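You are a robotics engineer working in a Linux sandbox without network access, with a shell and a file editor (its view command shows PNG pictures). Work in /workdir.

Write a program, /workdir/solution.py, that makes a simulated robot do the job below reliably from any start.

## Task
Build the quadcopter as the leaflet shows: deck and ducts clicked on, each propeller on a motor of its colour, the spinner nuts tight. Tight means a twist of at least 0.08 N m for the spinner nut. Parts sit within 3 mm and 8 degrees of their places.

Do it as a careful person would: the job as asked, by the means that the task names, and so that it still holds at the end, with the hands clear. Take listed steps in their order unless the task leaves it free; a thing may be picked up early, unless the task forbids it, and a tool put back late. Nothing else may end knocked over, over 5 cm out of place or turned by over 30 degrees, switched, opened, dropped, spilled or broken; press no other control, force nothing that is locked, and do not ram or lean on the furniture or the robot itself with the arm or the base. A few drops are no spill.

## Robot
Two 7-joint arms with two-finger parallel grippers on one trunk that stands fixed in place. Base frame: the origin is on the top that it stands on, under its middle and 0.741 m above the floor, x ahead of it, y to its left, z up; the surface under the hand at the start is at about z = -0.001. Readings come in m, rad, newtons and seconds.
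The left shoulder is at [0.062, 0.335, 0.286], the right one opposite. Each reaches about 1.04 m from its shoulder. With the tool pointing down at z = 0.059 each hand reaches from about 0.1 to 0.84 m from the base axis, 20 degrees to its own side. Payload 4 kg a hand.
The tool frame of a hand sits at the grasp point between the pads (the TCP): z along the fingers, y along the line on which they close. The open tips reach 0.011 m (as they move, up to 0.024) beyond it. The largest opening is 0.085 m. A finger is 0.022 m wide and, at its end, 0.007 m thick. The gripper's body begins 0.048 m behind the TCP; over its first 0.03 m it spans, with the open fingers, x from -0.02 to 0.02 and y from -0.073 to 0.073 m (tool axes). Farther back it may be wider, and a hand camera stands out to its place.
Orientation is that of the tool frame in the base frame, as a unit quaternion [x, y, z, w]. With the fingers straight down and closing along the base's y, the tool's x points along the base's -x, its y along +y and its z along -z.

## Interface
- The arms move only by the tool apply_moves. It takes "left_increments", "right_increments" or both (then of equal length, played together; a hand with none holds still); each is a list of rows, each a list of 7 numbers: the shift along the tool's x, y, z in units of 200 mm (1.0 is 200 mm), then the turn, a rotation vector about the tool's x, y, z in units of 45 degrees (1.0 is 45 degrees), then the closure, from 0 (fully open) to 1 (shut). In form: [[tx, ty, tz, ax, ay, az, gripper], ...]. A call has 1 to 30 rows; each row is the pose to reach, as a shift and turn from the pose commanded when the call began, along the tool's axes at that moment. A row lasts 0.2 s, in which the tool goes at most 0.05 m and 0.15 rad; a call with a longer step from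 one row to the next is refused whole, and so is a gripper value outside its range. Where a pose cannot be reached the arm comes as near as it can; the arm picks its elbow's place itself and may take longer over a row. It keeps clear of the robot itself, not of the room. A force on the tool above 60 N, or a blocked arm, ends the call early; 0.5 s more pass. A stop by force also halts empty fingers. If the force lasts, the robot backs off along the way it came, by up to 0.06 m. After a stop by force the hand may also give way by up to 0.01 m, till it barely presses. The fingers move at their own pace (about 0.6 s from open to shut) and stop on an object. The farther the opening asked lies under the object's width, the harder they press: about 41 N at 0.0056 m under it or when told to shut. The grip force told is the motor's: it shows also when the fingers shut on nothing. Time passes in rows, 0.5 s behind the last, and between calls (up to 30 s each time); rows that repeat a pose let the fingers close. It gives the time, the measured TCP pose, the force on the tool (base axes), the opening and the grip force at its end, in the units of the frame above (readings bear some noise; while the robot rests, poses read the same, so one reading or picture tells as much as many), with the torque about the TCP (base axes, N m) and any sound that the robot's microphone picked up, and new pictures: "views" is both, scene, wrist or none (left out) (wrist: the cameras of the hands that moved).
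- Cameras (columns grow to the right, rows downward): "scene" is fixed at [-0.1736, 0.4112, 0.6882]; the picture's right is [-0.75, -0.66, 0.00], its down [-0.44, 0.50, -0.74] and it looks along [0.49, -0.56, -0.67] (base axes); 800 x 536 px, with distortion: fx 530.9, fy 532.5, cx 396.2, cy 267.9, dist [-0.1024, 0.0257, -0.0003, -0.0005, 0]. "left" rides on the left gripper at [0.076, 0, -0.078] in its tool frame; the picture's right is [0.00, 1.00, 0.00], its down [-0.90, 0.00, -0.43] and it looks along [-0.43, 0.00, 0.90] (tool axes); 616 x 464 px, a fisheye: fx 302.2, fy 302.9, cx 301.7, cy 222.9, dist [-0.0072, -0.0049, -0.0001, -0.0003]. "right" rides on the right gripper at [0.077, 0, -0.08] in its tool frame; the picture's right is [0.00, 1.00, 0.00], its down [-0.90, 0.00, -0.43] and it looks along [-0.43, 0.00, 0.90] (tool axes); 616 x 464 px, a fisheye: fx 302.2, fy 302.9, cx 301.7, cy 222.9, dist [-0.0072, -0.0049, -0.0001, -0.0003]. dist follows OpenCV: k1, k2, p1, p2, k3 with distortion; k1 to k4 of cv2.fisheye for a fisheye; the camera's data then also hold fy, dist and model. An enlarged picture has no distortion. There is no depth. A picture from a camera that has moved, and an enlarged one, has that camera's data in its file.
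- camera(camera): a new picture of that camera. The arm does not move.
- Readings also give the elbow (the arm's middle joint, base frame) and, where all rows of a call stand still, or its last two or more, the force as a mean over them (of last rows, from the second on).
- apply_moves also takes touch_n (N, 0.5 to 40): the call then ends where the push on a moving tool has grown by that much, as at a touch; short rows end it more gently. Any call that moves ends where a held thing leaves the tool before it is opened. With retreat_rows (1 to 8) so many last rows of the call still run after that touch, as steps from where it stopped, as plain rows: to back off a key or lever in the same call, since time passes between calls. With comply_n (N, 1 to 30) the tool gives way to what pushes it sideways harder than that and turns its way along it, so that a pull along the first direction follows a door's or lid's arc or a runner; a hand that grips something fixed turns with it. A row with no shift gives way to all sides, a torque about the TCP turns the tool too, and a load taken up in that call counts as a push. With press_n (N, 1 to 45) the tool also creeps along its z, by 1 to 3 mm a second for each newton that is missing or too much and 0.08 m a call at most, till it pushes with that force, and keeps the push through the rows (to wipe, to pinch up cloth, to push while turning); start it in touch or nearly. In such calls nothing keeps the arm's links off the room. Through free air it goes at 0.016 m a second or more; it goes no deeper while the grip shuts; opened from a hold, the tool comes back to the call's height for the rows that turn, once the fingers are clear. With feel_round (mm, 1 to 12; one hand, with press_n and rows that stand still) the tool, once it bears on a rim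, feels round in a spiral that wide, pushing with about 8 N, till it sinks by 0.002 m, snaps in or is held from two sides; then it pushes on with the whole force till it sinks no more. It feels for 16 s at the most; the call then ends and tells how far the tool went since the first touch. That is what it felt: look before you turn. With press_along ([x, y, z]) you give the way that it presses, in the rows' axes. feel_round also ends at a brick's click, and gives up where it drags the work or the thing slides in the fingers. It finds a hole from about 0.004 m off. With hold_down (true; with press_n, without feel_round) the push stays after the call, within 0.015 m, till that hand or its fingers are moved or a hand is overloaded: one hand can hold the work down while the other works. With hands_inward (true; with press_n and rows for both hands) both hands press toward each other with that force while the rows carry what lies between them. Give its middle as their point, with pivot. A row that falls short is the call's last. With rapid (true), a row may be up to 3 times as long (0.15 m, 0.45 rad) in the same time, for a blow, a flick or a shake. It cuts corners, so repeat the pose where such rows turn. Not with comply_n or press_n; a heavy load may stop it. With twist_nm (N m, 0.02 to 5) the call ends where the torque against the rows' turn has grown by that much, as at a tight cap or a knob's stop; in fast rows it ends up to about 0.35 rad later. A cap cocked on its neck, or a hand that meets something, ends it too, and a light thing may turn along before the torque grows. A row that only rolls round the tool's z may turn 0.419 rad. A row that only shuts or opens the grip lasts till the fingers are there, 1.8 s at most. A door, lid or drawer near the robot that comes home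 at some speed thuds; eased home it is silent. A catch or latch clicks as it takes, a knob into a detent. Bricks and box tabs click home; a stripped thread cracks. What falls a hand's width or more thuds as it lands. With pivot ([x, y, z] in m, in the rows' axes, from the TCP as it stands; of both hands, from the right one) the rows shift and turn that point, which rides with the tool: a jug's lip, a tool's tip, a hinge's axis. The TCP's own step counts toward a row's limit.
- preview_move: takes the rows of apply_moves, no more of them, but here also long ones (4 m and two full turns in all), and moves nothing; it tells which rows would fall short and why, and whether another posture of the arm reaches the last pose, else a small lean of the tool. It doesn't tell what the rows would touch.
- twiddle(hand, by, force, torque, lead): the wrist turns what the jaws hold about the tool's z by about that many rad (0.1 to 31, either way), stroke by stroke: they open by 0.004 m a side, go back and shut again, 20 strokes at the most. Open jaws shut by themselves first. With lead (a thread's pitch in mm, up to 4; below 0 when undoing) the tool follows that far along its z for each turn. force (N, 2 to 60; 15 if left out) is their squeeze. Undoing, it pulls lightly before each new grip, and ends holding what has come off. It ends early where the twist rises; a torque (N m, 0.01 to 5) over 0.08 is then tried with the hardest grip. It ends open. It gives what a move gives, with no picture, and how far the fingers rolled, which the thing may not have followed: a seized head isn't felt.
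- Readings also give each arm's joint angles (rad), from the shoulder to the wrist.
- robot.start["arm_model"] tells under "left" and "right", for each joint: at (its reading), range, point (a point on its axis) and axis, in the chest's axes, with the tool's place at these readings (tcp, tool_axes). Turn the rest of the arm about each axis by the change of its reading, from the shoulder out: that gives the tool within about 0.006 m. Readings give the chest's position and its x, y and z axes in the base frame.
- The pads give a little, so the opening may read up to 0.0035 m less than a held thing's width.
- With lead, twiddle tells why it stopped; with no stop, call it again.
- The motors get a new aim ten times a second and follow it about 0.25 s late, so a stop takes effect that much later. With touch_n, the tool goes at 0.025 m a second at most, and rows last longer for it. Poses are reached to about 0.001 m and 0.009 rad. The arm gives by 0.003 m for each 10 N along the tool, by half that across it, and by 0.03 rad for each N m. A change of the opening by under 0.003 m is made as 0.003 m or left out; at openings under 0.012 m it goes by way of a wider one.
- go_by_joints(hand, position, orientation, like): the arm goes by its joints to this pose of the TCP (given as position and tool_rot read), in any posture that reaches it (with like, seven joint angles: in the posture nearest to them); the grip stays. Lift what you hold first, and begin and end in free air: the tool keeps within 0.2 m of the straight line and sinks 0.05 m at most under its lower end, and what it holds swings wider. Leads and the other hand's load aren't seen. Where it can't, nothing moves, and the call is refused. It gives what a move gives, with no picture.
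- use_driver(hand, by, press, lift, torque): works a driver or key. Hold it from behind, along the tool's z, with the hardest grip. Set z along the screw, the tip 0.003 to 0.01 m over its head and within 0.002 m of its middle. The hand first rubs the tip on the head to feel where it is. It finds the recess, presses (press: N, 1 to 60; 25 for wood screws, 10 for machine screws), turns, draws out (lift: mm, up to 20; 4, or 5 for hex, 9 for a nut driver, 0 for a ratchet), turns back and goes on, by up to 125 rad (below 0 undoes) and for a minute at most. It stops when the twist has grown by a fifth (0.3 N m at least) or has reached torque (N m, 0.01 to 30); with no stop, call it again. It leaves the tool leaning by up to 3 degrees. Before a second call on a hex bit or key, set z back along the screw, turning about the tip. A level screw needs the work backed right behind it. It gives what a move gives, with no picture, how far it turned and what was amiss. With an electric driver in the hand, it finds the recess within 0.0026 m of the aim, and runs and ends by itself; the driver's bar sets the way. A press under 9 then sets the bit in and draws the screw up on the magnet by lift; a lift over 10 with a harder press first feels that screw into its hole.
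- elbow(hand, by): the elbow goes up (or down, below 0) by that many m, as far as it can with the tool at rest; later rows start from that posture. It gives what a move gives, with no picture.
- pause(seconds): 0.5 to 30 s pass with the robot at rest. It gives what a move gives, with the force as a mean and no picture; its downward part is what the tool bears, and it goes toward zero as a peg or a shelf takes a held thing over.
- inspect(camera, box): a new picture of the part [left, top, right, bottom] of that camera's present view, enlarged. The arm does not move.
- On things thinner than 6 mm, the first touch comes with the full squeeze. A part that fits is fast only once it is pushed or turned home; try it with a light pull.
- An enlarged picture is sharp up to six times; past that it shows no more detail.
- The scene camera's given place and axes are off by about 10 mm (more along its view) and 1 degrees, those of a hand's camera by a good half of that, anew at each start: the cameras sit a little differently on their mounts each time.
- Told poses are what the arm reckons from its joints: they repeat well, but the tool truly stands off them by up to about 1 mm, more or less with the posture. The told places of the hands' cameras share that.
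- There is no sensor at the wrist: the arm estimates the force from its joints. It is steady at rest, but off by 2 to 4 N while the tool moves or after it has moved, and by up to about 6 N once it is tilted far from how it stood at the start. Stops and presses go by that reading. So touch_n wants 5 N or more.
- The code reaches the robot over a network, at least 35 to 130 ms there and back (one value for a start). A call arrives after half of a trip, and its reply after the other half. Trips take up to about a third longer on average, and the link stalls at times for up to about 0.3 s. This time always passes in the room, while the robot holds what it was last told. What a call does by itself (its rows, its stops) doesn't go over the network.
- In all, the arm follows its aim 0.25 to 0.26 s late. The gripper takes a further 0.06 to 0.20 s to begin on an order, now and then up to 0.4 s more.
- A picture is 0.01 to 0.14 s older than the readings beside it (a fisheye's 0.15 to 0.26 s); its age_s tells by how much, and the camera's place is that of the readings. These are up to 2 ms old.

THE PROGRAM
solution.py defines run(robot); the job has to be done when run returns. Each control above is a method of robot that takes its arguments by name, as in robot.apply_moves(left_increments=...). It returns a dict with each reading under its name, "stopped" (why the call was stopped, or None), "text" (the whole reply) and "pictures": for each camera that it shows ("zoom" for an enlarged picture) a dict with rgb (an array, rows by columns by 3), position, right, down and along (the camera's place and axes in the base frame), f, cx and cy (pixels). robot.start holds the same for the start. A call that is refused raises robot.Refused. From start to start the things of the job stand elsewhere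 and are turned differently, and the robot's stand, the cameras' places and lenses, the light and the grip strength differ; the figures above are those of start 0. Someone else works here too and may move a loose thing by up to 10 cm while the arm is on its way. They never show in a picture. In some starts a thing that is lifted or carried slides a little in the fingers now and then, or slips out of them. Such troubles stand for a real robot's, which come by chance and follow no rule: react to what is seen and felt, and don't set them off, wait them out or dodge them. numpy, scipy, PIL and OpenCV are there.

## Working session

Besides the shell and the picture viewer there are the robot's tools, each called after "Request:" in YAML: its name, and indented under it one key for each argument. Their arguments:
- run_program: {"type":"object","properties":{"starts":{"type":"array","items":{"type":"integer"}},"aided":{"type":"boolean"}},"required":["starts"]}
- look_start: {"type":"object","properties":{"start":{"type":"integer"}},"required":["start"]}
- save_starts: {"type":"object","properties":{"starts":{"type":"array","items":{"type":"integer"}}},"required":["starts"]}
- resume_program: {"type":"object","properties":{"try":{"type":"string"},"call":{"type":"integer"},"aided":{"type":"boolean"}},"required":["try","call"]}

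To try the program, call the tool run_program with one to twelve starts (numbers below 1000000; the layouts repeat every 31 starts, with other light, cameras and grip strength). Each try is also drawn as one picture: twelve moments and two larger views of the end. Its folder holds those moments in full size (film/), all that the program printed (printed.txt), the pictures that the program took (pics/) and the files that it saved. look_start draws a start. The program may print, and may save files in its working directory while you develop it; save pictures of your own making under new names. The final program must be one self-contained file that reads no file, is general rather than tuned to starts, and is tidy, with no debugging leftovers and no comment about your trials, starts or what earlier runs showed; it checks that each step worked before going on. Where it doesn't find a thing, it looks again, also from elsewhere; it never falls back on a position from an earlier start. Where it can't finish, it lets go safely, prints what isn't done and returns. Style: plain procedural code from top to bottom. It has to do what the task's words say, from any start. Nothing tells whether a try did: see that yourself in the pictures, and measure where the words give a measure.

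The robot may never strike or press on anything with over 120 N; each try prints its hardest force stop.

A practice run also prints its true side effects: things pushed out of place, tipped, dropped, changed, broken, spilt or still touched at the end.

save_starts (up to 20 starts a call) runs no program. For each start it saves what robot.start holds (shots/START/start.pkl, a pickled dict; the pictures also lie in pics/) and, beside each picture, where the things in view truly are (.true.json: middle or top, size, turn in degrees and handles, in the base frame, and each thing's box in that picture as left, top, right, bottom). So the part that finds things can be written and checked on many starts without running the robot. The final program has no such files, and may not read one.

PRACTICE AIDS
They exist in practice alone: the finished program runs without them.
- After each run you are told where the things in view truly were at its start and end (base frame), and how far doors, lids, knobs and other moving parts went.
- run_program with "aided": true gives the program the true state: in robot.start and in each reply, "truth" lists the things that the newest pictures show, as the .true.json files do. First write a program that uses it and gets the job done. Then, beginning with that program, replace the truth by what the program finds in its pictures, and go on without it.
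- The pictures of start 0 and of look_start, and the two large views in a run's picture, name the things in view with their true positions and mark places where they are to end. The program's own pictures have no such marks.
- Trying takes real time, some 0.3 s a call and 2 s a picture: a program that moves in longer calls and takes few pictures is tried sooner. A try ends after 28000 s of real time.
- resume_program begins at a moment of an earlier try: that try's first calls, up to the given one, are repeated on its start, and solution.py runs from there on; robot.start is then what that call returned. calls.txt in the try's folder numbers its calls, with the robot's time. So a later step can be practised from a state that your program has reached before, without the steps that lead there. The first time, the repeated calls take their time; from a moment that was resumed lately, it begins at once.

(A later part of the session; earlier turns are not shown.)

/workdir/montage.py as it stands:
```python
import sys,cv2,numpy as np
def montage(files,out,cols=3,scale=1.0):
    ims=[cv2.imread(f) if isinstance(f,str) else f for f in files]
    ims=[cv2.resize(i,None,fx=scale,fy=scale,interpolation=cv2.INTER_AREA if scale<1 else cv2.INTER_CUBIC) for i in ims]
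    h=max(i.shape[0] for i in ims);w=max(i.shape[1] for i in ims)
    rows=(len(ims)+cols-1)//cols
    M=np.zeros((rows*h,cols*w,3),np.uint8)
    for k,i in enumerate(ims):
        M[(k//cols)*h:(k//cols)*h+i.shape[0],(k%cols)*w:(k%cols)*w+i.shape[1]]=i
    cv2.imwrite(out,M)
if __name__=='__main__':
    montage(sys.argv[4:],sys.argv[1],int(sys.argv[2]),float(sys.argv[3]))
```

```bash
cd /workdir && cat src/d_vision.py src/e_arms.py
```

```text
# ---------------------------------------------------------------- pictures

def project(view, points):
    local = (points - view["pose"][:3, 3]) @ view["pose"][:3, :3]
    x, y, z = local[..., 0], local[..., 1], local[..., 2]
    if view.get("model") == "fisheye":
        r = np.hypot(x, y) + 1e-9
        theta = np.arctan2(r, z)
        scale = theta * np.polyval([*view["dist"][::-1], 1], np.minimum(theta, 1.5) ** 2) / r
    else:
        scale = 1 / np.maximum(z, 1e-3)
    return np.stack([view["cx"] + view["f"] * x * scale, view["cy"] + view.get("fy", view["f"]) * y * scale], -1)


def in_picture(view, pixels, margin=0):
    rows, columns = view["rgb"].shape[:2]
    return ((pixels >= margin) & (pixels <= np.array([columns, rows]) - 1 - margin)).all(-1)


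def sample(image, pixels):
    """The image at a two-dimensional array of pixels."""
    return cv2.remap(image, np.clip(pixels, -9, 9999).astype(np.float32), None, cv2.INTER_LINEAR,
                     borderMode=cv2.BORDER_REPLICATE)


def edge_offsets(view, points, normals, reach):
    """How far along its normal each contour sample finds an edge, and how clear that edge is (0 to 1)."""
    rays = points - view["pose"][:3, 3]
    pixel = np.median(np.linalg.norm(rays, axis=1)) / view["f"]
    step = max(0.7 * pixel, reach / 12)
    count = int(np.ceil(reach / step)) + 3
    offsets = np.arange(-count, count + 1) * step
    image = cv2.GaussianBlur(view["rgb"].astype(np.float32), (0, 0), max(0.8, 0.7 * step / pixel))
    line = points[:, None] + offsets[None, :, None] * normals[:, None]
    along = np.cross(normals, unit(rays))[:, None]
    profile = sum(sample(image, project(view, line + k * along)) for k in (-0.3, 0, 0.3)) / 3 + 14
    change = (profile[:, 2:] - profile[:, :-2]) / ndimage.uniform_filter1d(profile, 15, axis=1)[:, 1:-1]
    light = change.mean(2, keepdims=True)
    strength = np.sqrt(light[..., 0] ** 2 + 3 * ((change - light) ** 2).sum(2))
    before, middle, after, offsets = strength[:, :-2], strength[:, 1:-1], strength[:, 2:], offsets[2:-2]
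    clear = middle ** 2 / (middle ** 2 + 0.06 ** 2) * (middle > before) * (middle >= after)
    best = np.arange(len(points)), (clear * np.sqrt(middle) * np.exp(-(offsets / reach) ** 2)).argmax(1)
    fine = 0.5 * (before - after)[best] / np.minimum((before + after - 2 * middle)[best], -1e-6)
    return offsets[best[1]] + step * np.clip(fine, -0.5, 0.5), clear[best]


def chroma(rgb):
    level = np.log(cv2.GaussianBlur(rgb.astype(np.float32), (0, 0), 0.9) + 4)
    return level[..., [0, 2]] - level[..., [1]]


def colour_cast(rgb):
    """How far a camera's colours are off, judged by the wooden top that fills most of its picture."""
    values = chroma(rgb)[rgb.max(2) > 45]
    wood = WOOD
    for radius in (0.2, 0.15, 0.1, 0.1):
        near = values[np.linalg.norm(values - wood, axis=1) < radius]
        wood = np.median(near, 0) if len(near) else wood
    return wood - WOOD


def colour_mask(view, colour):
    if "masks" not in view:
        a, b = np.moveaxis(chroma(view["rgb"]) - np.float32(view["cast"]), 2, 0)
        hue, depth = (np.degrees(np.arctan2(-b, a)) + 60) % 360 - 60, np.hypot(a, b)
        warm, stray = 0.45 * a - 0.89 * b, np.abs(0.89 * a + 0.45 * b)
        lit = cv2.blur(view["rgb"].max(2), (3, 3)) > 16
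        masks = {name: lit & (hue > low) & (hue < high) & (depth > least) for name, (low, high, least) in HUES.items()}
        masks["grey"] = (warm < 0.26) & (depth < 0.33)
        masks["wood"] = lit & (warm > 0.29) & (warm < 0.85) & (stray < 0.14)
        view["masks"] = {name: mask.astype(np.uint8) * 255 for name, mask in masks.items()}
    return view["masks"][colour]


def visible_patches(model, pose, view, others=()):
    eye = view["pose"][:3, 3]
    points, normals = apply(pose, model["patches"][:, :3]), model["patches"][:, 3:6] @ pose[:3, :3].T
    seen = ((unit(eye - points) * normals).sum(1) > 0.35) & (normals[:, 2] > -0.2) & in_picture(view, project(view, points))
    seen[seen] = ~hidden((points + 0.5 * normals)[seen], eye, [(model, pose), *others, *view["bodies"]])
    return points[seen], model["patches"][seen, 6].astype(int)


def colour_match(view, points, colours):
    """The share of the patches that show their colour; points holds one row of places for each trial."""
    total = np.zeros(len(points))
    for index in set(colours):
        total += sample(colour_mask(view, COLOURS[index]), project(view, points[:, colours == index])).sum(1) / 255
    return total / max(len(colours), 1)


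def edge_directions(view, blur):
    """A picture of the edges' doubled direction, widened by blur pixels so that near misses still score."""
    level = cv2.GaussianBlur(np.log(view["rgb"].astype(np.float32) + 14), (0, 0), blur)
    light = level.mean(2, keepdims=True)
    level = 0.58 * light + 1.7 * (level - light)
    gx, gy = (cv2.Sobel(level, -1, *order) * (2.5 * blur / 8) for order in ((1, 0), (0, 1)))
    xx, yy, xy = (gx * gx).sum(2), (gy * gy).sum(2), (gx * gy).sum(2)
    peak = cv2.dilate(xx + yy, np.ones((2 * int(2 * blur) + 1,) * 2, np.uint8))
    return (np.stack([xx - yy, 2 * xy], -1) / (np.sqrt(peak * (xx + yy)) + 0.12 ** 2)[..., None]).astype(np.float32)


def search(model, guesses, view, reach, step, axes=(X, Y), others=(), keep=3):
    """Slides each guess over a grid along two axes and returns the poses that suit the picture best."""
    pixel = np.linalg.norm(guesses[0][:3, 3] - view["pose"][:3, 3]) / view["f"]
    directions = edge_directions(view, max(1.0, 0.55 * step / pixel))
    ticks = np.arange(-np.ceil(reach / step), np.ceil(reach / step) + 1) * step
    grid = np.array([a * axes[0] + b * axes[1] for a in ticks for b in ticks if np.hypot(a, b) <= reach + step])[:, None]
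    found = []
    for guess in guesses:
        points, normals = contours(model, guess, view, others)
        if len(points) < 12:
            continue
        stride = len(points) // 160 + 1
        points, normals = points[::stride], normals[::stride]
        nx, ny = unit(project(view, points + normals) - project(view, points)).T
        seen = sample(directions, project(view, points + grid))
        score = np.maximum(seen[..., 0] * (nx * nx - ny * ny) + seen[..., 1] * 2 * nx * ny, 0).mean(1)
        patches, colours = visible_patches(model, guess, view, others)
        score += 0.6 * colour_match(view, patches + grid, colours)
        found.append((score.max(), shift(*grid[score.argmax(), 0]) @ guess))
    best = []
    for _, pose in sorted(found, key=lambda entry: -entry[0]):
        if all(gap(pose, other)[0] > 4 or gap(pose, other)[1] > 20 * DEG for other in best):
            best.append(pose)
        if len(best) == keep:
            break
    return best


def fit(model, pose, views, spread, axes=HERE, others=(), reaches=(1.5, 0.9, 0.55, 0.35)):
    """Draws the model onto the edges in the views. Spread is how far (mm, then degrees) it is expected to move.

    Returns the pose, the shares of the edges and of the colours that agree, and what the pictures alone tell.
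    """
    first = pose
    basis = np.kron(np.eye(2), axes[:3, :3])
    prior = basis @ np.diag((np.array(spread) * [1, 1, 1, DEG, DEG, DEG]) ** -2.0) @ basis.T
    for reach in reaches:
        rows, offsets, clear, scales = [], [], [], []
        for view in views:
            points, normals = contours(model, pose, view, others)
            if len(points) >= 12:
                pixel = np.median(np.linalg.norm(points - view["pose"][:3, 3], axis=1)) / view["f"]
                offset, clarity = edge_offsets(view, points, normals, max(reach, 2.2 * pixel))
                rows.append(np.hstack([normals, np.cross(points - pose[:3, 3], normals)]))
                offsets.append(offset)
                clear.append(clarity)
                scales.append(np.full(len(points), max(reach, 2.2 * pixel)))
        if not rows:
            return {"pose": first, "edges": 0.0, "colours": 0.0, "score": 0.0, "certainty": np.zeros((6, 6))}
        rows, offsets, clear, scales = np.vstack(rows), np.hstack(offsets), np.hstack(clear), np.hstack(scales)
        back = np.r_[first[:3, 3] - pose[:3, 3], rotvec_of(first @ inverse(pose))]
        motion = np.zeros(6)
        for softness in (1, 0.7, 0.5, 0.4, 0.4, 0.4):
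            weights = clear / (1 + ((offsets - rows @ motion) / (softness * scales)) ** 2) ** 2 / (0.12 + 0.25 * scales) ** 2
            certainty = rows.T @ (rows * weights[:, None])
            motion = np.linalg.solve(certainty + prior, rows.T @ (weights * offsets) + prior @ back)
        pose = nudged(pose, motion)
    edges = np.mean((clear > 0.3) * np.exp(-((offsets - rows @ motion) / (0.8 * scales)) ** 2))
    patches = [(view, *visible_patches(model, pose, view, others)) for view in views]
    agreeing = sum(len(colours) * colour_match(view, points[None], colours)[0] for view, points, colours in patches)
    colours = agreeing / max(1, sum(len(entry[2]) for entry in patches))
    return {"pose": pose, "edges": edges, "colours": colours, "score": edges * min(1.0, 0.3 + colours), "certainty": certainty}


def best_fit(model, poses, views, spread, **more):
    fits = [fit(model, pose, views, spread, **more) for pose in poses]
    return max(fits, key=lambda result: result["score"], default={"score": 0.0, "edges": 0.0, "colours": 0.0})


# ---------------------------------------------------------------- what is known of the robot and the room

world = {}


def note(reply):
    """Keeps the readings of a reply."""
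    world["readings"].update({key: value for key, value in reply.items() if key != "pictures"})
    return reply


def reading(hand, name):
    return np.array(world["readings"][f"{hand}_{name}"], float)


def tool_pose(hand):
    return shift(*1000 * reading(hand, "position")) @ turn(Rotation.from_quat(reading(hand, "tool_rot")).as_rotvec())


def opening_of(hand):
    return 1000 * float(reading(hand, "opening"))


def joints_of(hand):
    return reading(hand, "joint angles")


def other_hand(hand):
    return "left" if hand == "right" else "right"


def told_pose(picture):
    axes = Rotation.from_matrix(np.array([picture["right"], picture["down"], picture["along"]]).T)
    return shift(*1000 * np.array(picture["position"])) @ turn(axes.as_rotvec())


def set_up(robot):
    world.clear()
    world.update(robot=robot, readings={}, arms={}, things=[], views=[], fixtures=[], room=None, clutter=None, table=0.0)
    note(robot.start)
    chest = shift(*1000 * np.array(robot.start["chest position"]))
    chest[:3, :3] = np.array(robot.start["chest axes"]).T
    for hand in HANDS:
        told, picture = robot.start["arm_model"][hand], robot.start["pictures"][hand]
        world["arms"][hand] = {
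            "at": np.array(told["at"]), "range": np.array(told["range"]), "tool": tool_pose(hand),
            "points": apply(chest, 1000 * np.array(told["point"])), "axes": unit(np.array(told["axis"]) @ chest[:3, :3].T),
            "lens": picture, "mount": inverse(tool_pose(hand)) @ told_pose(picture), "error": np.eye(4),
            "cast": colour_cast(picture["rgb"]), "table": 0.0, "closure": 0.0, "load": None, "parked": False}


# ---------------------------------------------------------------- reach

def forward(hand, joints):
    """For rows of joint angles: the tool's poses, and a point on each joint's axis with that axis."""
    arm = world["arms"][hand]
    change = np.atleast_2d(joints) - arm["at"]
    steps = np.tile(np.eye(4), (len(change), 7, 1, 1))
    steps[..., :3, :3] = Rotation.from_rotvec((change[..., None] * arm["axes"]).reshape(-1, 3)).as_matrix().reshape(-1, 7, 3, 3)
    steps[..., :3, 3] = arm["points"] - np.einsum("nkij,kj->nki", steps[..., :3, :3], arm["points"])
    for k in range(1, 7):
        steps[:, k] = steps[:, k - 1] @ steps[:, k]
    points = np.einsum("nkij,kj->nki", steps[..., :3, :3], arm["points"]) + steps[..., :3, 3]
    return steps[:, 6] @ arm["tool"], points, np.einsum("nkij,kj->nki", steps[..., :3, :3], arm["axes"])


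def shoulder_of(hand):
    points = world["arms"][hand]["points"]
    return np.r_[points[0, :2], points[1, 2]]


def in_reach(hand, pose):
    wrist = apply(pose, -309.5 * Z) - shoulder_of(hand)
    return 262 < np.linalg.norm(wrist) < 722 and np.hypot(*wrist[:2]) > 150


def posture(hand, pose):
    """Joint angles with the elbow up that put the tool at the pose, or None."""
    if not in_reach(hand, pose):
        return None
    arm = world["arms"][hand]
    wrist = apply(pose, -309.5 * Z) - shoulder_of(hand)
    span, bearing = np.linalg.norm(wrist), np.arctan2(wrist[1], wrist[0])
    lean = np.arccos(wrist[2] / span) - np.arccos((421 ** 2 + span ** 2 - 314 ** 2) / (2 * 421 * span))
    bend = np.arccos((span ** 2 - 421 ** 2 - 314 ** 2) / (2 * 421 * 314))
    sense = np.sign(arm["axes"][0, 2])
    joints = np.array([sense * bearing, lean, 0, bend, 0, PI - lean - bend, sense * wrap(yaw_of(pose) - bearing)])
    dislike = np.array([0, 0, 1, 0, 0.08, 0, 0])
    for _ in range(30):
        tool, points, axes = (value[0] for value in forward(hand, joints))
        error = np.r_[(pose[:3, 3] - tool[:3, 3]) / 300, rotvec_of(pose @ inverse(tool))]
        jacobian = np.hstack([np.cross(axes, tool[:3, 3] - points) / 300, axes]).T
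        step = np.linalg.solve(jacobian.T @ jacobian + 2e-4 * np.diag(dislike + 0.1), jacobian.T @ error - 2e-4 * dislike * joints)
        joints = joints + step * min(1, 0.5 / (np.abs(step).max() + 1e-9))
        if np.abs(step).max() < 0.004:
            break
    joints[6] = wrap(joints[6])
    room = np.array([0.2, 0.05, 2.2, 0.04, 0.5, 0.06, 0.25])
    inside = (joints > arm["range"][:, 0] + room) & (joints < arm["range"][:, 1] - room)
    return joints if inside.all() and np.linalg.norm(error) < 0.01 else None


def pointing(yaw, tilt=0.0):
    """The tool pointing down with its camera toward yaw; a tilt above zero brings the camera on top."""
    return turn(Z * yaw) @ turn(X * PI) @ turn(Y * tilt)


# ---------------------------------------------------------------- keeping clear

def tip_reach(opening):
    """How far the finger tips stand beyond the TCP."""
    return np.sqrt(57.15 ** 2 - (opening / 2 - 5.4) ** 2) - 32.4


def hand_balls(opening):
    """Balls (x, y, z, radius) that fill the gripper in the tool's axes; fingers first."""
    half, tip, balls = opening / 2, tip_reach(opening), []
    for side in (-1, 1):
        balls += [(x, side * (half + y), tip - 1, 1) for x in (-10, -5, 0, 5, 10) for y in (1, 6)]
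        balls += [(x, side * (half + 3.5), tip - z, 3.5) for x in (-7.5, 7.5) for z in (5, 11, 18, 26, 34)]
        balls += [(0, side * (half + 6.5), tip - z, 6) for z in (10, 20, 30)]
    for side in (-1, 1):
        balls += [(x, side * (half + y), tip - z, 9) for x in (-7, 7) for y, z in ((9, 45), (25, 51))]
        balls += [(0, side * (half / 2 + 45), tip / 2 - 64, 15), (0, side * 58, -76, 16), (0, side * (half / 2 + 10), -58, 20)]
        balls += [(0, side * 25, -85, 22), (57, side * 30, -158, 22)]
    balls += [(-41, 0, -93, 20), (-41, 0, -112, 20), (83, 0, -97, 22), (55, 0, -114, 12), (57, 0, -158, 22)]
    return np.array(balls + [(0, 0, -z, 41) for z in (125, 160, 200, 240, 275)], float)


def arm_balls(hand, joints, opening):
    """For rows of joint angles: the centres of the balls that fill hand and arm, and their radii; the base last."""
    tools, points, axes = forward(hand, joints)
    balls = hand_balls(opening)
    centres, radii = [np.einsum("nij,kj->nki", tools[:, :3, :3], balls[:, :3]) + tools[:, None, :3, 3]], list(balls[:, 3])
    for joint, radius in ((5, 42), (3, 50), (1, 50)):
        centres += [points[:, [joint]] + side * 22 * axes[:, [joint]] for side in (-1, 1)]
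        radii += [radius] * 2
        if joint > 1:
            centres += [points[:, [joint]] * (1 - t) + points[:, [joint - 2]] * t for t in np.arange(1, 7) / 7]
            radii += [radius] * 6
    centres += [np.tile([*shoulder_of(hand)[:2], z], (len(tools), 1, 1)) for z in range(240, 0, -30)]
    return np.concatenate(centres, 1), np.array(radii + [49] * 8)


def distance_to(model, pose, points):
    local = apply(inverse(pose), points)
    nearest = np.full(len(points), 1e4)
    for at, hx, hy, corner, z0, z1, wall in model["solids"]:
        x, y, z = apply(at, local).T
        dx, dy, dz = np.abs(x) - hx, np.abs(y) - hy, np.maximum(z0 - z, z - z1)
        side = np.hypot(np.maximum(dx, 0), np.maximum(dy, 0)) + np.minimum(np.maximum(dx, dy), 0) - corner
        side = np.maximum(side, -side - wall)
        nearest = np.minimum(nearest, np.hypot(np.maximum(side, 0), np.maximum(dz, 0)) + np.minimum(np.maximum(side, dz), 0))
    return nearest


def stand_model():
    """The camera mast between the arms and the plates under them."""
    model = new_model()
    add_solid(model, HERE, 112, 112, 56, -20, 100)
    add_solid(model, shift(-30), 190, 64, 10, 60, 135)
    add_solid(model, shift(0, 0, 80) @ turn(-Y * 15 * DEG), 60, 60, 30, 0, 700)
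    add_solid(model, shift(-130), 200, 200, 30, 700, 950)
    for hand in HANDS:
        add_solid(model, shift(*shoulder_of(hand)[:2]), 102, 102, 0, -20, 1)
    return finished(model)


def middle_of(thing, pose=None):
    return apply(thing["pose"] if pose is None else pose, KINDS[thing["kind"]]["height"] / 2 * Z)


def clutter_distance(points):
    """The distance to whatever else stands on the table; its height is not known, so it counts as tall."""
    if world["clutter"] is None:
        return points[:, 2] - world["table"] - 135
    sideways = ndimage.map_coordinates(world["clutter"], ((points[:, :2] - MAP_CORNER) / CELL).T, order=1, mode="nearest")
    return np.maximum(sideways, points[:, 2] - world["table"] - 135)


def clearance(hand, joints, opening, load=None, ignore=(), berth=1.0):
    """For rows of joint angles: the room (mm) beyond the margins that arm, hand and load have. Below zero is too near.

    Berth is the margin of the fingers and the load to the parts; the load is a thing and its pose in the tool's axes.
    """
    centres, radii = arm_balls(hand, joints, opening)
    base, centres, radii = centres[:, -10:], centres[:, :-12], radii[:-12]
    slack = np.where(radii > 41, 20.0, np.where(radii > 8, 3.0, 0.0))
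    if load:
        rim = apply(load[1], KINDS[load[0]["kind"]]["model"]["edges"][::5, :3])
        tools = forward(hand, joints)[0]
        centres = np.concatenate([np.einsum("nij,kj->nki", tools[:, :3, :3], rim) + tools[:, None, :3, 3], centres], 1)
        radii, slack = np.r_[np.zeros(len(rim)), radii], np.r_[np.zeros(len(rim)), slack]
    own = np.linalg.norm(centres[:, :, None] - base[:, None], axis=3).min(2) - 58 + np.where(radii > 42, 1e3, slack)
    points, sizes = centres.reshape(-1, 3), np.tile(radii + slack, len(centres))
    room = np.minimum(own.ravel(), points[:, 2] - world["arms"][hand]["table"] + 2 - berth)
    room = np.minimum(room, clutter_distance(points) - berth)
    for model, pose, margin in world["fixtures"]:
        room = np.minimum(room, distance_to(model, pose, points) - max(margin, min(berth, 8)))
    for thing in world["things"]:
        if not any(thing is skipped for skipped in ignore) and thing["state"] != "held":
            near = np.linalg.norm(points - middle_of(thing), axis=1) < KINDS[thing["kind"]]["radius"] + sizes + berth + 30
            if near.any():
                room[near] = np.minimum(room[near], distance_to(KINDS[thing["kind"]]["model"], thing["pose"], points[near]) - berth)
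    rival = other_hand(hand)
    theirs, their_radii = arm_balls(rival, joints_of(rival), opening_of(rival))
    large = sizes > 5
    apart = np.linalg.norm(points[large, None] - theirs[0, their_radii > 5], axis=2) - their_radii[their_radii > 5]
    room[large] = np.minimum(room[large], apart.min(1) - 20)
    return (room - sizes).reshape(len(centres), -1).min(1)


def clear_posture(hand, pose, opening, load=None, ignore=(), berth=1.0):
    joints = posture(hand, pose)
    return joints if joints is not None and clearance(hand, joints, opening, load, ignore, berth)[0] >= 0 else None


def between(a, b, step=0.04):
    weights = np.array([1, 1, 0.6, 1, 0.5, 0.5, 0.25])
    return np.linspace(a, b, int(np.abs((b - a) * weights).max() / step) + 3)


def find_route(hand, goal):
    """Postures from the present one to the goal with a free straight way from each to the next, or None."""
    start, opening, load = joints_of(hand), opening_of(hand), world["arms"][hand]["load"]
    tight = np.minimum(clearance(hand, [start, goal], opening, load, berth=10) - 1.5, 0)

    def free(a, b):
        path = between(a, b)
        ramp = np.clip(1.5 - np.arange(len(path)) / 5, 0, 1)
        least = np.minimum(tight[0] * ramp * (a is start), tight[1] * ramp[::-1] * (b is goal))
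        return (clearance(hand, path, opening, load, berth=10) >= least).all()

    if free(start, goal):
        return [start, goal]
    ends, dice = forward(hand, [start, goal, (start + goal) / 2])[0], np.random.default_rng(0)
    vias = [shift(0, 0, z) @ end for z in (35, 80, 160) for end in ends]
    for k in range(120):
        aside = np.r_[dice.normal(0, 40 + k, 2), dice.uniform(20, 120 + 2 * k), 0, 0, dice.normal(0, 0.4)]
        end = ends[k % 3] if k % 2 else shift(*ends[k % 3][:3, 3]) @ pointing(yaw_of(ends[k % 3]))
        vias.append(nudged(end, aside))
    heads, tails = [[start]], [[goal]]
    for via in vias:
        joints = clear_posture(hand, via, opening, load, berth=10)
        if joints is None:
            continue
        head = next((way for way in heads[:8] if free(way[-1], joints)), None)
        tail = next((way for way in tails[:8] if free(joints, way[0])), None)
        if head and tail:
            return [*head, joints, *tail]
        if head:
            heads.append([*head, joints])
        if tail:
            tails.append([joints, *tail])
    return None


# ---------------------------------------------------------------- moving

def rows_to(hand, poses):
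    back = inverse(tool_pose(hand))
    return [[*map(float, (back @ pose)[:3, 3] / 200), *map(float, rotvec_of(back @ pose) / (PI / 4)),
             world["arms"][hand]["closure"]] for pose in poses]


def send(hand, poses, **options):
    """Takes the tool through the poses; the reply tells if it was stopped."""
    for first in range(0, len(poses), 24):
        rows = rows_to(hand, poses[first:first + 24])
        reply = note(world["robot"].apply_moves(**{f"{hand}_increments": rows}, **options))
        if reply["stopped"] or gap(tool_pose(hand), poses[:first + 24][-1])[0] > 8:
            break
    return reply


def line_to(hand, pose, step):
    start = tool_pose(hand)
    distance, angle = gap(start, pose)
    count = int(max(distance / step, angle / 0.1)) + 1
    motion = np.r_[pose[:3, 3] - start[:3, 3], rotvec_of(pose @ inverse(start))]
    return [nudged(start, motion * (k + 1) / count) for k in range(count)]


def glide(hand, pose, step=15.0, **options):
    return send(hand, line_to(hand, pose, step) + [pose, pose], **options)


def settle(hand, pose, tolerance=0.2):
    """Goes to the pose and corrects until the readings agree with it."""
    for _ in range(3):
        distance, angle = gap(tool_pose(hand), pose)
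        if distance < tolerance and angle < 0.006:
            break
        if glide(hand, pose)["stopped"]:
            return False
    return gap(tool_pose(hand), pose)[0] < 1.5


def set_opening(hand, opening):
    world["arms"][hand]["closure"] = float(np.clip(1 - opening / 85.5, 0, 1))
    return send(hand, [tool_pose(hand)] * 2)


def adopt(hand, joints):
    """Lets the arm take up a posture by its joints."""
    pose = forward(hand, joints)[0][0]
    try:
        note(world["robot"].go_by_joints(hand=hand, position=(pose[:3, 3] / 1000).tolist(), like=joints.tolist(),
                                         orientation=Rotation.from_matrix(pose[:3, :3]).as_quat().tolist()))
    except world["robot"].Refused:
        return False
    return True


def travel(hand, pose):
    """Takes the tool to a pose in free air along a way that keeps clear of everything known."""
    world["arms"][hand]["parked"] = False
    goal = posture(hand, pose)
    for _ in range(3):
        route = None if goal is None else find_route(hand, goal)
        if route is None:
            return False
        poses = [tool_pose(hand)]
        for tool in forward(hand, np.vstack([between(a, b, 0.004) for a, b in zip(route, route[1:])]))[0]:
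            distance, angle = gap(poses[-1], tool)
            if distance > min(32, 10 * len(poses), 6 + 0.6 * gap(tool, pose)[0]) or angle > 0.105:
                poses.append(tool)
        if send(hand, poses[1:] + [pose] * 3)["stopped"]:
            return False
        distance, angle = gap(tool_pose(hand), pose)
        elbows = forward(hand, [goal, joints_of(hand)])[1][:, 3]
        astray = np.linalg.norm(elbows[0] - elbows[1]) > 60 or np.abs(joints_of(hand) - goal)[4:].max() > 0.9
        if distance < 25 and angle < 0.15 and astray:
            adopt(hand, goal)
        if distance < 4 and angle < 0.03:
            return True
    return False


def park(hand):
    """Puts an arm where it is out of the other one's way."""
    arm = world["arms"][hand]
    place = shoulder_of(hand) * [1, 1, 0] + ([290, 70, 340] if hand == "left" else [330, 70, 580])
    if not arm["parked"]:
        arm["parked"] = any(travel(hand, shift(*(place + aside * Y)) @ pointing(0.2)) for aside in (0, 60, 120)
                            if clear_posture(hand, shift(*(place + aside * Y)) @ pointing(0.2), 85) is not None)
    return arm["parked"]
```

```bash
cd /workdir && cat solution.py | head -150; cat runs/006_start2/printed.txt | head -60; cat shots/0/pics/*scene.true.json | head -60
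```

```text
import numpy as np, cv2, pickle, json
from scipy.spatial.transform import Rotation as Rot
S={}
def note(r):
    S['r']=r
    return r
def pose(h):
    r=S['r']; return np.array(r[h+'_position']), Rot.from_quat(r[h+'_tool_rot']).as_matrix()
def down(yaw=0.0, tilt=0.0):
    # yaw 0: tool x along -x
    return Rot.from_euler('z',yaw).as_matrix()@np.diag([-1.,1,-1])@Rot.from_euler('y',tilt).as_matrix()
def move(robot,h,p,R=None,g=None,step=0.045,**kw):
    p0,R0=pose(h)
    if R is None:R=R0
    if g is None:g=S.get(h+'g',0.0)
    S[h+'g']=g
    d=R0.T@(np.array(p)-p0); w=Rot.from_matrix(R0.T@R).as_rotvec()
    n=int(max(1,np.ceil(np.linalg.norm(d)/step),np.ceil(np.linalg.norm(w)/0.14)))
    rows=[list(d*k/n/0.2)+list(w*k/n/(np.pi/4))+[g] for k in range(1,n+1)]
    r=note(robot.apply_moves(**{h+'_increments':rows[:30]},**kw))
    if r['stopped']: print('stopped',r['stopped'])
    return r
def save(name,pic):
    cv2.imwrite(name+'.png',pic['rgb'][:,:,::-1])
    pickle.dump(pic,open(name+'.pkl','wb'))
def rotm(axis,a):
    x,y,z=axis; K=np.array([[0,-z,y],[z,0,-x],[-y,x,0]])
    return np.eye(3)+np.sin(a)*K+(1-np.cos(a))*K@K
def setup(start):
    S['model']={}
    c=np.array(start['chest position'])
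    for h in('left','right'):
        m=start['arm_model'][h]
        ax=np.array(m['axis']);ax/=np.linalg.norm(ax,axis=1)[:,None]
        S['model'][h]=dict(at=np.array(m['at']),range=np.array(m['range']),point=np.array(m['point'])+c,axis=ax,tcp=np.array(m['tcp'])+c,R=Rot.from_matrix(np.array(m['tool_axes']).T).as_matrix())
def fk(h,q):
    m=S['model'][h];R=np.eye(3);t=np.zeros(3);P=[];A=[]
    for i in range(7):
        p=R@m['point'][i]+t;a=R@m['axis'][i];P.append(p);A.append(a)
        Q=rotm(a,q[i]-m['at'][i]);R=Q@R;t=Q@(t-p)+p
    return R@m['tcp']+t,R@m['R'],np.array(P),np.array(A)
def ik(h,p,R,q0=None):
    m=S['model'][h]
    sg=1 if h=='right' else -1
    d=np.array(p)-m['point'][0]
    best=None
    for q7 in ([0,2,-2] if q0 is None else [0]):
        q=np.array([sg*np.arctan2(d[1],d[0]),0.3,0,1.7,0,1.2,q7]) if q0 is None else np.array(q0,float)
        for it in range(80):
            t,Rt,P,A=fk(h,q)
            e=np.r_[p-t,0.3*Rot.from_matrix(R@Rt.T).as_rotvec()]
            J=np.vstack([np.cross(A,t-P).T,0.3*A.T])
            Ji=J.T@np.linalg.inv(J@J.T+1e-4*np.eye(6))
            g=np.zeros(7);g[2]=-q[2]*0.5
            dq=Ji@e+(np.eye(7)-Ji@J)@g*(it<60)
            dq*=min(1,0.4/np.abs(dq).max())
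            q=np.clip(q+dq,m['range'][:,0]+0.03,m['range'][:,1]-0.03)
            if np.abs(dq).max()<1e-4:break
        if np.linalg.norm(e)<1e-3: return q
    return None
def goto(robot,h,p,R):
    q=ik(h,np.array(p),R)
    kw={} if q is None else dict(like=[float(v) for v in q])
    try:
        r=note(robot.go_by_joints(hand=h,position=[float(v) for v in p],orientation=[float(v) for v in Rot.from_matrix(R).as_quat()],**kw))
    except robot.Refused as e:
        print('refused',np.round(p,3),q,e);return None
    if r['stopped']: print('goto stopped',p,r['stopped'])
    return r
CAM=np.array([0.0765,0,-0.079])
def viewpose(target,dist,yaw,elev_off,ray=np.radians(15)):
    # ray: angle of the target from tool z, toward -x; elev_off: angle of the view ray from straight down
    R=down(yaw,ray-elev_off)
    v=R@np.array([-np.sin(ray),0,np.cos(ray)])
    return np.array(target)-v*dist-R@CAM,R
def zoom(robot,h,target,half):
    p,R=pose(h); pic=robot.start['pictures'][h] if 'cam' not in S else S['cam'][h]
    p0=np.array(S['start'][h+'_position']);R0=Rot.from_quat(S['start'][h+'_tool_rot']).as_matrix()
    C=R@R0.T@np.array([pic['right'],pic['down'],pic['along']]).T; c=p+R@R0.T@(pic['position']-p0)
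    v=C.T@(np.array(target)-c); th=np.arctan2(np.hypot(v[0],v[1]),v[2]); u=v[:2]/np.hypot(v[0],v[1])*th*pic['f']+[pic['cx'],pic['cy']]
    w=max(half/np.linalg.norm(v)*pic['f'],30)
    b=[int(max(0,u[0]-w)),int(max(0,u[1]-w)),int(min(616,u[0]+w)),int(min(464,u[1]+w))]
    r=robot.inspect(camera=h,box=b)
    return r
import time
def jmove(robot,h,p,R):
    q0=np.array(S['r'][h+'_joint angles']);q1=ik(h,np.array(p),R)
    if q1 is None: print('no ik',p);return
    path=[fk(h,q0+(q1-q0)*t)[:2] for t in np.linspace(0,1,200)]
    keep=[];last=pose(h)
    for a in path:
        if np.linalg.norm(a[0]-last[0])>0.04 or Rot.from_matrix(a[1].T@last[1]).magnitude()>0.11: keep.append(a);last=a
    keep.append((np.array(p),R));t0=S['r']['time_s']
    for i in range(0,len(keep),20):
        p0,R0=pose(h)
        rows=[list(R0.T@(a-p0)/0.2)+list(Rot.from_matrix(R0.T@b).as_rotvec()/(np.pi/4))+[0] for a,b in keep[i:i+20]]
        r=note(robot.apply_moves(**{h+'_increments':rows}))
        if r['stopped']:print(r['stopped'])
    r=note(robot.pause(seconds=0.6))
    print(h,np.round(q1,2),np.round(r[h+'_joint angles'],2),'elbow off',np.round(1000*(r[h+'_elbow']-fk(h,q1)[2][3])),len(keep),round(r['time_s']-t0,1),np.round(1000*(pose(h)[0]-p),1))
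def run(robot):
    np.set_printoptions(suppress=True)
    note(robot.start);setup(robot.start);S['start']=robot.start
    data=[]
    def shot(h,name,boxes=()):
        r=robot.camera(camera=h)
        data.append(dict(h=h,name=name,pic=r['pictures'][h],truth=r['truth'],r={k:v for k,v in S['r'].items() if k not in('pictures','truth')}))
        for b in boxes:
            r=robot.inspect(camera=h,box=b)
            data.append(dict(h=h,name=name+'z',pic=r['pictures']['zoom'],truth=r['truth'],r=data[-1]['r']))
    for h in('left','right'):
        p=pose(h)[0];p[2]=0.34;move(robot,h,p)
    rad=np.radians
    tiles=[[50,0,330,280],[280,0,560,280]]
    jmove(robot,'left',[0.35,0.35,0.34],down(rad(90)))
    move(robot,'right',[0.38,-0.25,0.34],down(rad(15)))
    for p,y,t in [([.38,-.15,.3],90,10),([.33,-.15,.3],180,25),([.33,-.15,.3],180,-10),([.38,-.2,.3],270,-15)]:
        jmove(robot,'right',p,down(rad(y),rad(t)));shot('right','survey',tiles)
    jmove(robot,'right',[0.35,-0.3,0.34],down(rad(180)))
    for p,y,t in [([.38,.1,.3],90,0),([.33,.1,.3],180,25),([.33,.1,.3],180,-10)]:
        jmove(robot,'left',p,down(rad(y),rad(t)));shot('left','survey',tiles)
    for g in(0.25,0.5,0.65,0.8,1.0,0.7,0):
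        r=move(robot,'left',pose('left')[0],g=g);print(g,r['left_opening'],r['left_grasp_force'],r['time_s']);shot('left','fingers',[[120,100,484,464]])
    jmove(robot,'right',[0.35,-0.2,0.2],down(rad(180)))
    jmove(robot,'left',[0.37,0.12,0.3],down(rad(270),rad(-80)));shot('left','side',[[160,0,440,280]])
    jmove(robot,'right',[0.35,-0.2,0.2],down(rad(270)));shot('left','side',[[160,0,440,280]])
    move(robot,'right',pose('right')[0],g=0.72);shot('left','side',[[160,0,440,280]])
    pickle.dump(dict(data=data,start={k:v for k,v in robot.start.items()}),open('data.pkl','wb'))
left [-0.07 -0.04 -0.    1.8   0.    1.39  1.64] [-0.05 -0.05  0.02  1.8   0.    1.39  1.64] elbow off [-1. -0.  0.] 15 4.9 [-0.5  0.3  0.3]
right [ 0.63  0.23  0.    1.64  0.14  1.38 -2.23] [ 1.14  0.26  0.67  1.65 -0.    1.38 -2.06] elbow off [-28.  45.  -4.] 12 4.4 [ 0.  -0.1  0.2]
right [ 0.91 -0.15 -0.    2.12  0.42  0.94 -1.12] [ 1.36 -0.16  0.38  2.13  0.52  0.98 -1.22] elbow off [ 26. -11.   0.] 15 5.2 [ 0.6 -2.  -5.1]
right [ 0.5   0.17  0.    1.71 -0.09  1.42 -0.48] [ 1.06  0.17  0.68  1.73 -0.19  1.44 -0.34] elbow off [-22.  32.  -0.] 7 3.8 [-0.4  0.8  5.2]
right [ 0.58  0.2  -0.    1.69  0.22  1.4   0.94] [0.96 0.21 0.47 1.7  0.14 1.38 1.04] elbow off [-18.  27.  -1.] 15 5.3 [ 0.1  0.2 -0.6]
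right [ 0.1  -0.04  0.    1.79 -0.    1.39 -0.1 ] [ 0.77 -0.07  0.62  1.81  0.04  1.4  -0.16] elbow off [  2. -17.  -0.] 15 5.2 [-0.7  0.7  0.5]
left [ 0.62  0.22 -0.    1.63  0.    1.29  0.95] [ 0.39  0.24 -0.28  1.62  0.06  1.3   0.89] elbow off [14. 17. -1.] 7 3.4 [ 1.1 -0.1  0.2]
left [ 1.02 -0.05 -0.    2.03  0.45  0.97 -1.24] [ 0.72 -0.04 -0.29  2.02  0.44  0.97 -1.23] elbow off [-4. -3. -0.] 15 5.2 [-0.6  0.1  0.5]
left [ 0.61  0.23  0.    1.63 -0.1   1.42 -0.59] [ 0.48  0.24 -0.17  1.63 -0.07  1.42 -0.63] elbow off [ 7. 11. -0.] 6 3.5 [ 0.5 -0.3  0.5]
0.25 0.0644 0.0 45.7
0.5 0.0424 0.0 47.0
0.65 0.0304 0.0 48.2
0.8 0.0172 0.1 49.5
1.0 0.0 26.7 51.0
0.7 0.026 0.0 52.2
0 0.0852 0.0 53.9
right [ 0.42  0.16  0.    2.06 -0.    0.92 -0.42] [ 0.94  0.17  0.61  2.08 -0.13  0.92 -0.26] elbow off [-15.  34.  -1.] 5 3.1 [-0.2 -0.4  0.1]
left [-0.3   0.53  0.    2.25 -1.23  1.51 -0.34] [-0.23  0.53  0.09  2.26 -1.24  1.55 -0.32] elbow off [  5. -13.   0.] 18 5.4 [-0.9  0.3 -0.4]
right [ 0.42  0.16 -0.    2.06 -0.    0.92  1.15] [ 0.7   0.16  0.33  2.07 -0.06  0.92  1.23] elbow off [-7. 18.  0.] 15 5.1 [-0.4  0.6 -0.7]
{"time_s": 0.0, "things": [{"name": "quadcopter frame", "centre": [0.28, -0.137, 0.021], "size": [0.17, 0.134, 0.044], "yaw": 176.0, "tilt": 0, "foot_top_z": [-0.001, 0.043], "box": [346, 247, 456, 333]}, {"name": "flight board", "centre": [0.466, -0.154, 0.006], "size": [0.038, 0.038, 0.014], "yaw": -152.0, "tilt": 0, "foot_top_z": [-0.001, 0.013], "box": [325, 238, 348, 255]}, {"name": "small camera", "centre": [0.466, -0.422, 0.013], "size": [0.019, 0.027, 0.028], "yaw": -12.0, "tilt": 0, "foot_top_z": [-0.001, 0.027], "box": [413, 179, 427, 195]}, {"name": "flight battery", "centre": [0.353, -0.458, 0.013], "size": [0.03, 0.052, 0.028], "yaw": -156.0, "tilt":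 0, "foot_top_z": [-0.001, 0.027], "box": [461, 187, 479, 211]}, {"name": "orange propeller", "centre": [0.403, -0.307, 0.019], "size": [0.076, 0.014, 0.009], "yaw": -81.0, "tilt": 0, "foot_top_z": [0.015, 0.024], "box": [399, 208, 419, 227]}, {"name": "green propeller", "centre": [0.444, -0.301, 0.019], "size": [0.076, 0.014, 0.009], "yaw": -81.0, "tilt": 0, "foot_top_z": [0.015, 0.024], "box": [382, 202, 403, 221]}, {"name": "green propeller", "centre": [0.486, -0.294, 0.019], "size": [0.076, 0.014, 0.009], "yaw": -81.0, "tilt": 0, "foot_top_z": [0.015, 0.024], "box": [365, 196, 386, 214]}, {"name": "orange propeller", "centre": [0.527, -0.288, 0.019], "size": [0.076, 0.014, 0.009], "yaw": -81.0, "tilt": 0, "foot_top_z": [0.015, 0.024], "box": [349, 191, 371, 208]}, {"name": "battery deck", "centre": [0.199, -0.378, 0.006], "size": [0.042, 0.08, 0.014], "yaw": -95.0, "tilt": 0, "foot_top_z": [-0.001, 0.013], "box": [488, 235, 532, 265]}, {"name": "propeller duct", "centre": [0.176, 0.156, 0.012], "size": [0.087, 0.087, 0.027], "yaw": -45.0, "tilt": 0, "foot_top_z": [-0.001, 0.026], "box": [288, 400, 352, 465]}, {"name": "propeller duct", "centre": [0.202, 0.025, 0.012], "size": [0.087, 0.087, 0.027], "yaw": -161.0, "tilt": 0, "foot_top_z": [-0.001, 0.026], "box": [342, 340, 399, 395]}, {"name": "propeller duct", "centre": [0.454, 0.214, 0.012], "size": [0.087, 0.087, 0.027], "yaw": 77.0, "tilt": 0, "foot_top_z": [-0.001, 0.026], "box": [175, 326, 207, 379]}, {"name": "propeller duct", "centre": [0.422, -0.008, 0.012], "size": [0.087, 0.087, 0.027], "yaw": 6.0, "tilt": 0, "foot_top_z": [-0.001, 0.026], "box": [269, 269, 319, 313]}, {"name": "spinner nut", "centre": [0.511, -0.202, 0.007], "size": [0.016, 0.016, 0.021], "yaw": 163.0, "tilt": 90, "foot_top_z": [-0.001, 0.015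], "box": [332, 218, 341, 228]}, {"name": "spinner nut", "centre": [0.303, -0.331, 0.007], "size": [0.016, 0.016, 0.021], "yaw": 11.0, "tilt": 90, "foot_top_z": [-0.001, 0.015], "box": [449, 233, 461, 242]}, {"name": "spinner nut", "centre": [0.504, -0.008, 0.007], "size": [0.016, 0.016, 0.021], "yaw": -85.0, "tilt": 90, "foot_top_z": [-0.001, 0.015], "box": [259, 267, 271, 278]}]}
```

View /workdir/start0/pics/000_scene.png

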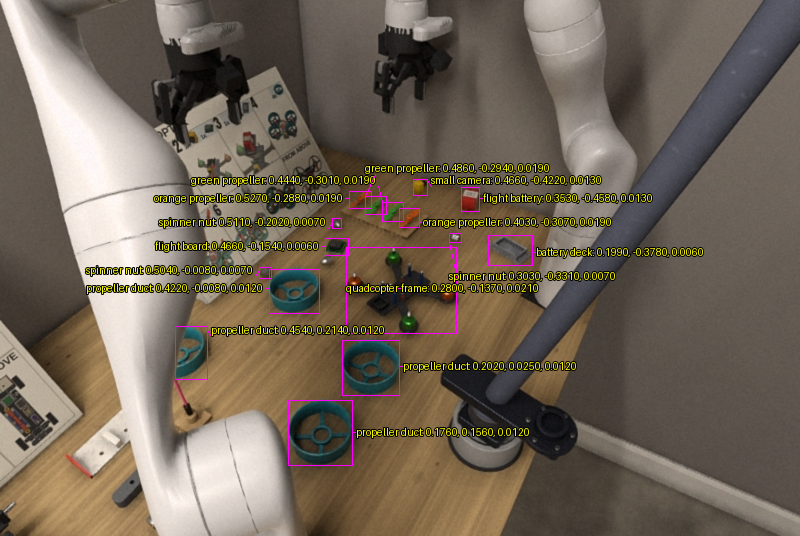

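```bash
cd /workdir && ls runs/003_start1/pics runs/003_start1 runs/006_start2/pics | head -150; cat runs/006_start2/calls.txt | head -20
```

```text
runs/003_start1:
calls.txt
film
film.png
pics
printed.txt
solution.py

runs/003_start1/pics:
000_left.json
000_left.png
000_right.json
000_right.png
000_scene.json
000_scene.png
002_zoom.json
002_zoom.png
003_zoom.json
003_zoom.png
004_zoom.json
004_zoom.png
005_zoom.json
005_zoom.png
006_zoom.json
006_zoom.png
007_zoom.json
007_zoom.png
008_zoom.json
008_zoom.png
009_zoom.json
009_zoom.png
010_zoom.json
010_zoom.png
011_right.json
011_right.png
013_zoom.json
013_zoom.png
014_zoom.json
014_zoom.png
015_zoom.json
015_zoom.png
016_zoom.json
016_zoom.png
017_zoom.json
017_zoom.png

runs/006_start2/pics:
000_left.json
000_left.png
000_right.json
000_right.png
000_scene.json
000_scene.png
010_right.json
010_right.png
011_zoom.json
011_zoom.png
012_zoom.json
012_zoom.png
016_right.json
016_right.png
017_zoom.json
017_zoom.png
018_zoom.json
018_zoom.png
021_right.json
021_right.png
023_zoom.json
023_zoom.png
024_zoom.json
024_zoom.png
028_right.json
028_right.png
029_zoom.json
029_zoom.png
030_zoom.json
030_zoom.png
036_left.json
036_left.png
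037_zoom.json
037_zoom.png
038_zoom.json
038_zoom.png
042_left.json
042_left.png
043_zoom.json
043_zoom.png
044_zoom.json
044_zoom.png
047_left.json
047_left.png
048_zoom.json
048_zoom.png
049_zoom.json
049_zoom.png
052_left.json
052_left.png
053_zoom.json
053_zoom.png
055_left.json
055_left.png
056_zoom.json
056_zoom.png
058_left.json
058_left.png
059_zoom.json
059_zoom.png
061_left.json
061_left.png
062_zoom.json
062_zoom.png
065_left.json
065_left.png
066_zoom.json
066_zoom.png
068_left.json
068_left.png
069_zoom.json
069_zoom.png
071_left.json
071_left.png
072_zoom.json
072_zoom.png
079_left.json
079_left.png
080_zoom.json
080_zoom.png
084_left.json
084_left.png
085_zoom.json
085_zoom.png
087_left.json
087_left.png
088_zoom.json
088_zoom.png
1 1.3 s apply_moves
2 2.3 s apply_moves
3 5.9 s apply_moves
4 7.2 s pause
5 8.4 s apply_moves
6 11.6 s apply_moves
7 12.8 s pause
8 12.9 s camera
9 13.1 s inspect
10 13.2 s inspect
11 16.8 s apply_moves
12 18.0 s pause
13 18.2 s camera
14 18.4 s inspect
15 18.5 s inspect
16 20.6 s apply_moves
17 21.8 s pause
18 21.9 s camera
19 22.0 s inspect
20 22.2 s inspect
```

```bash
cd /workdir && python3 montage.py tmp/m.png 3 1.0 runs/003_start1/pics/01[3-7]_zoom.png && python3 montage.py tmp/m2.png 3 0.9 runs/006_start2/pics/0{52,58,65}_left.png runs/006_start2/pics/0{53,59,62}_zoom.png
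```

```text
(no output)
```

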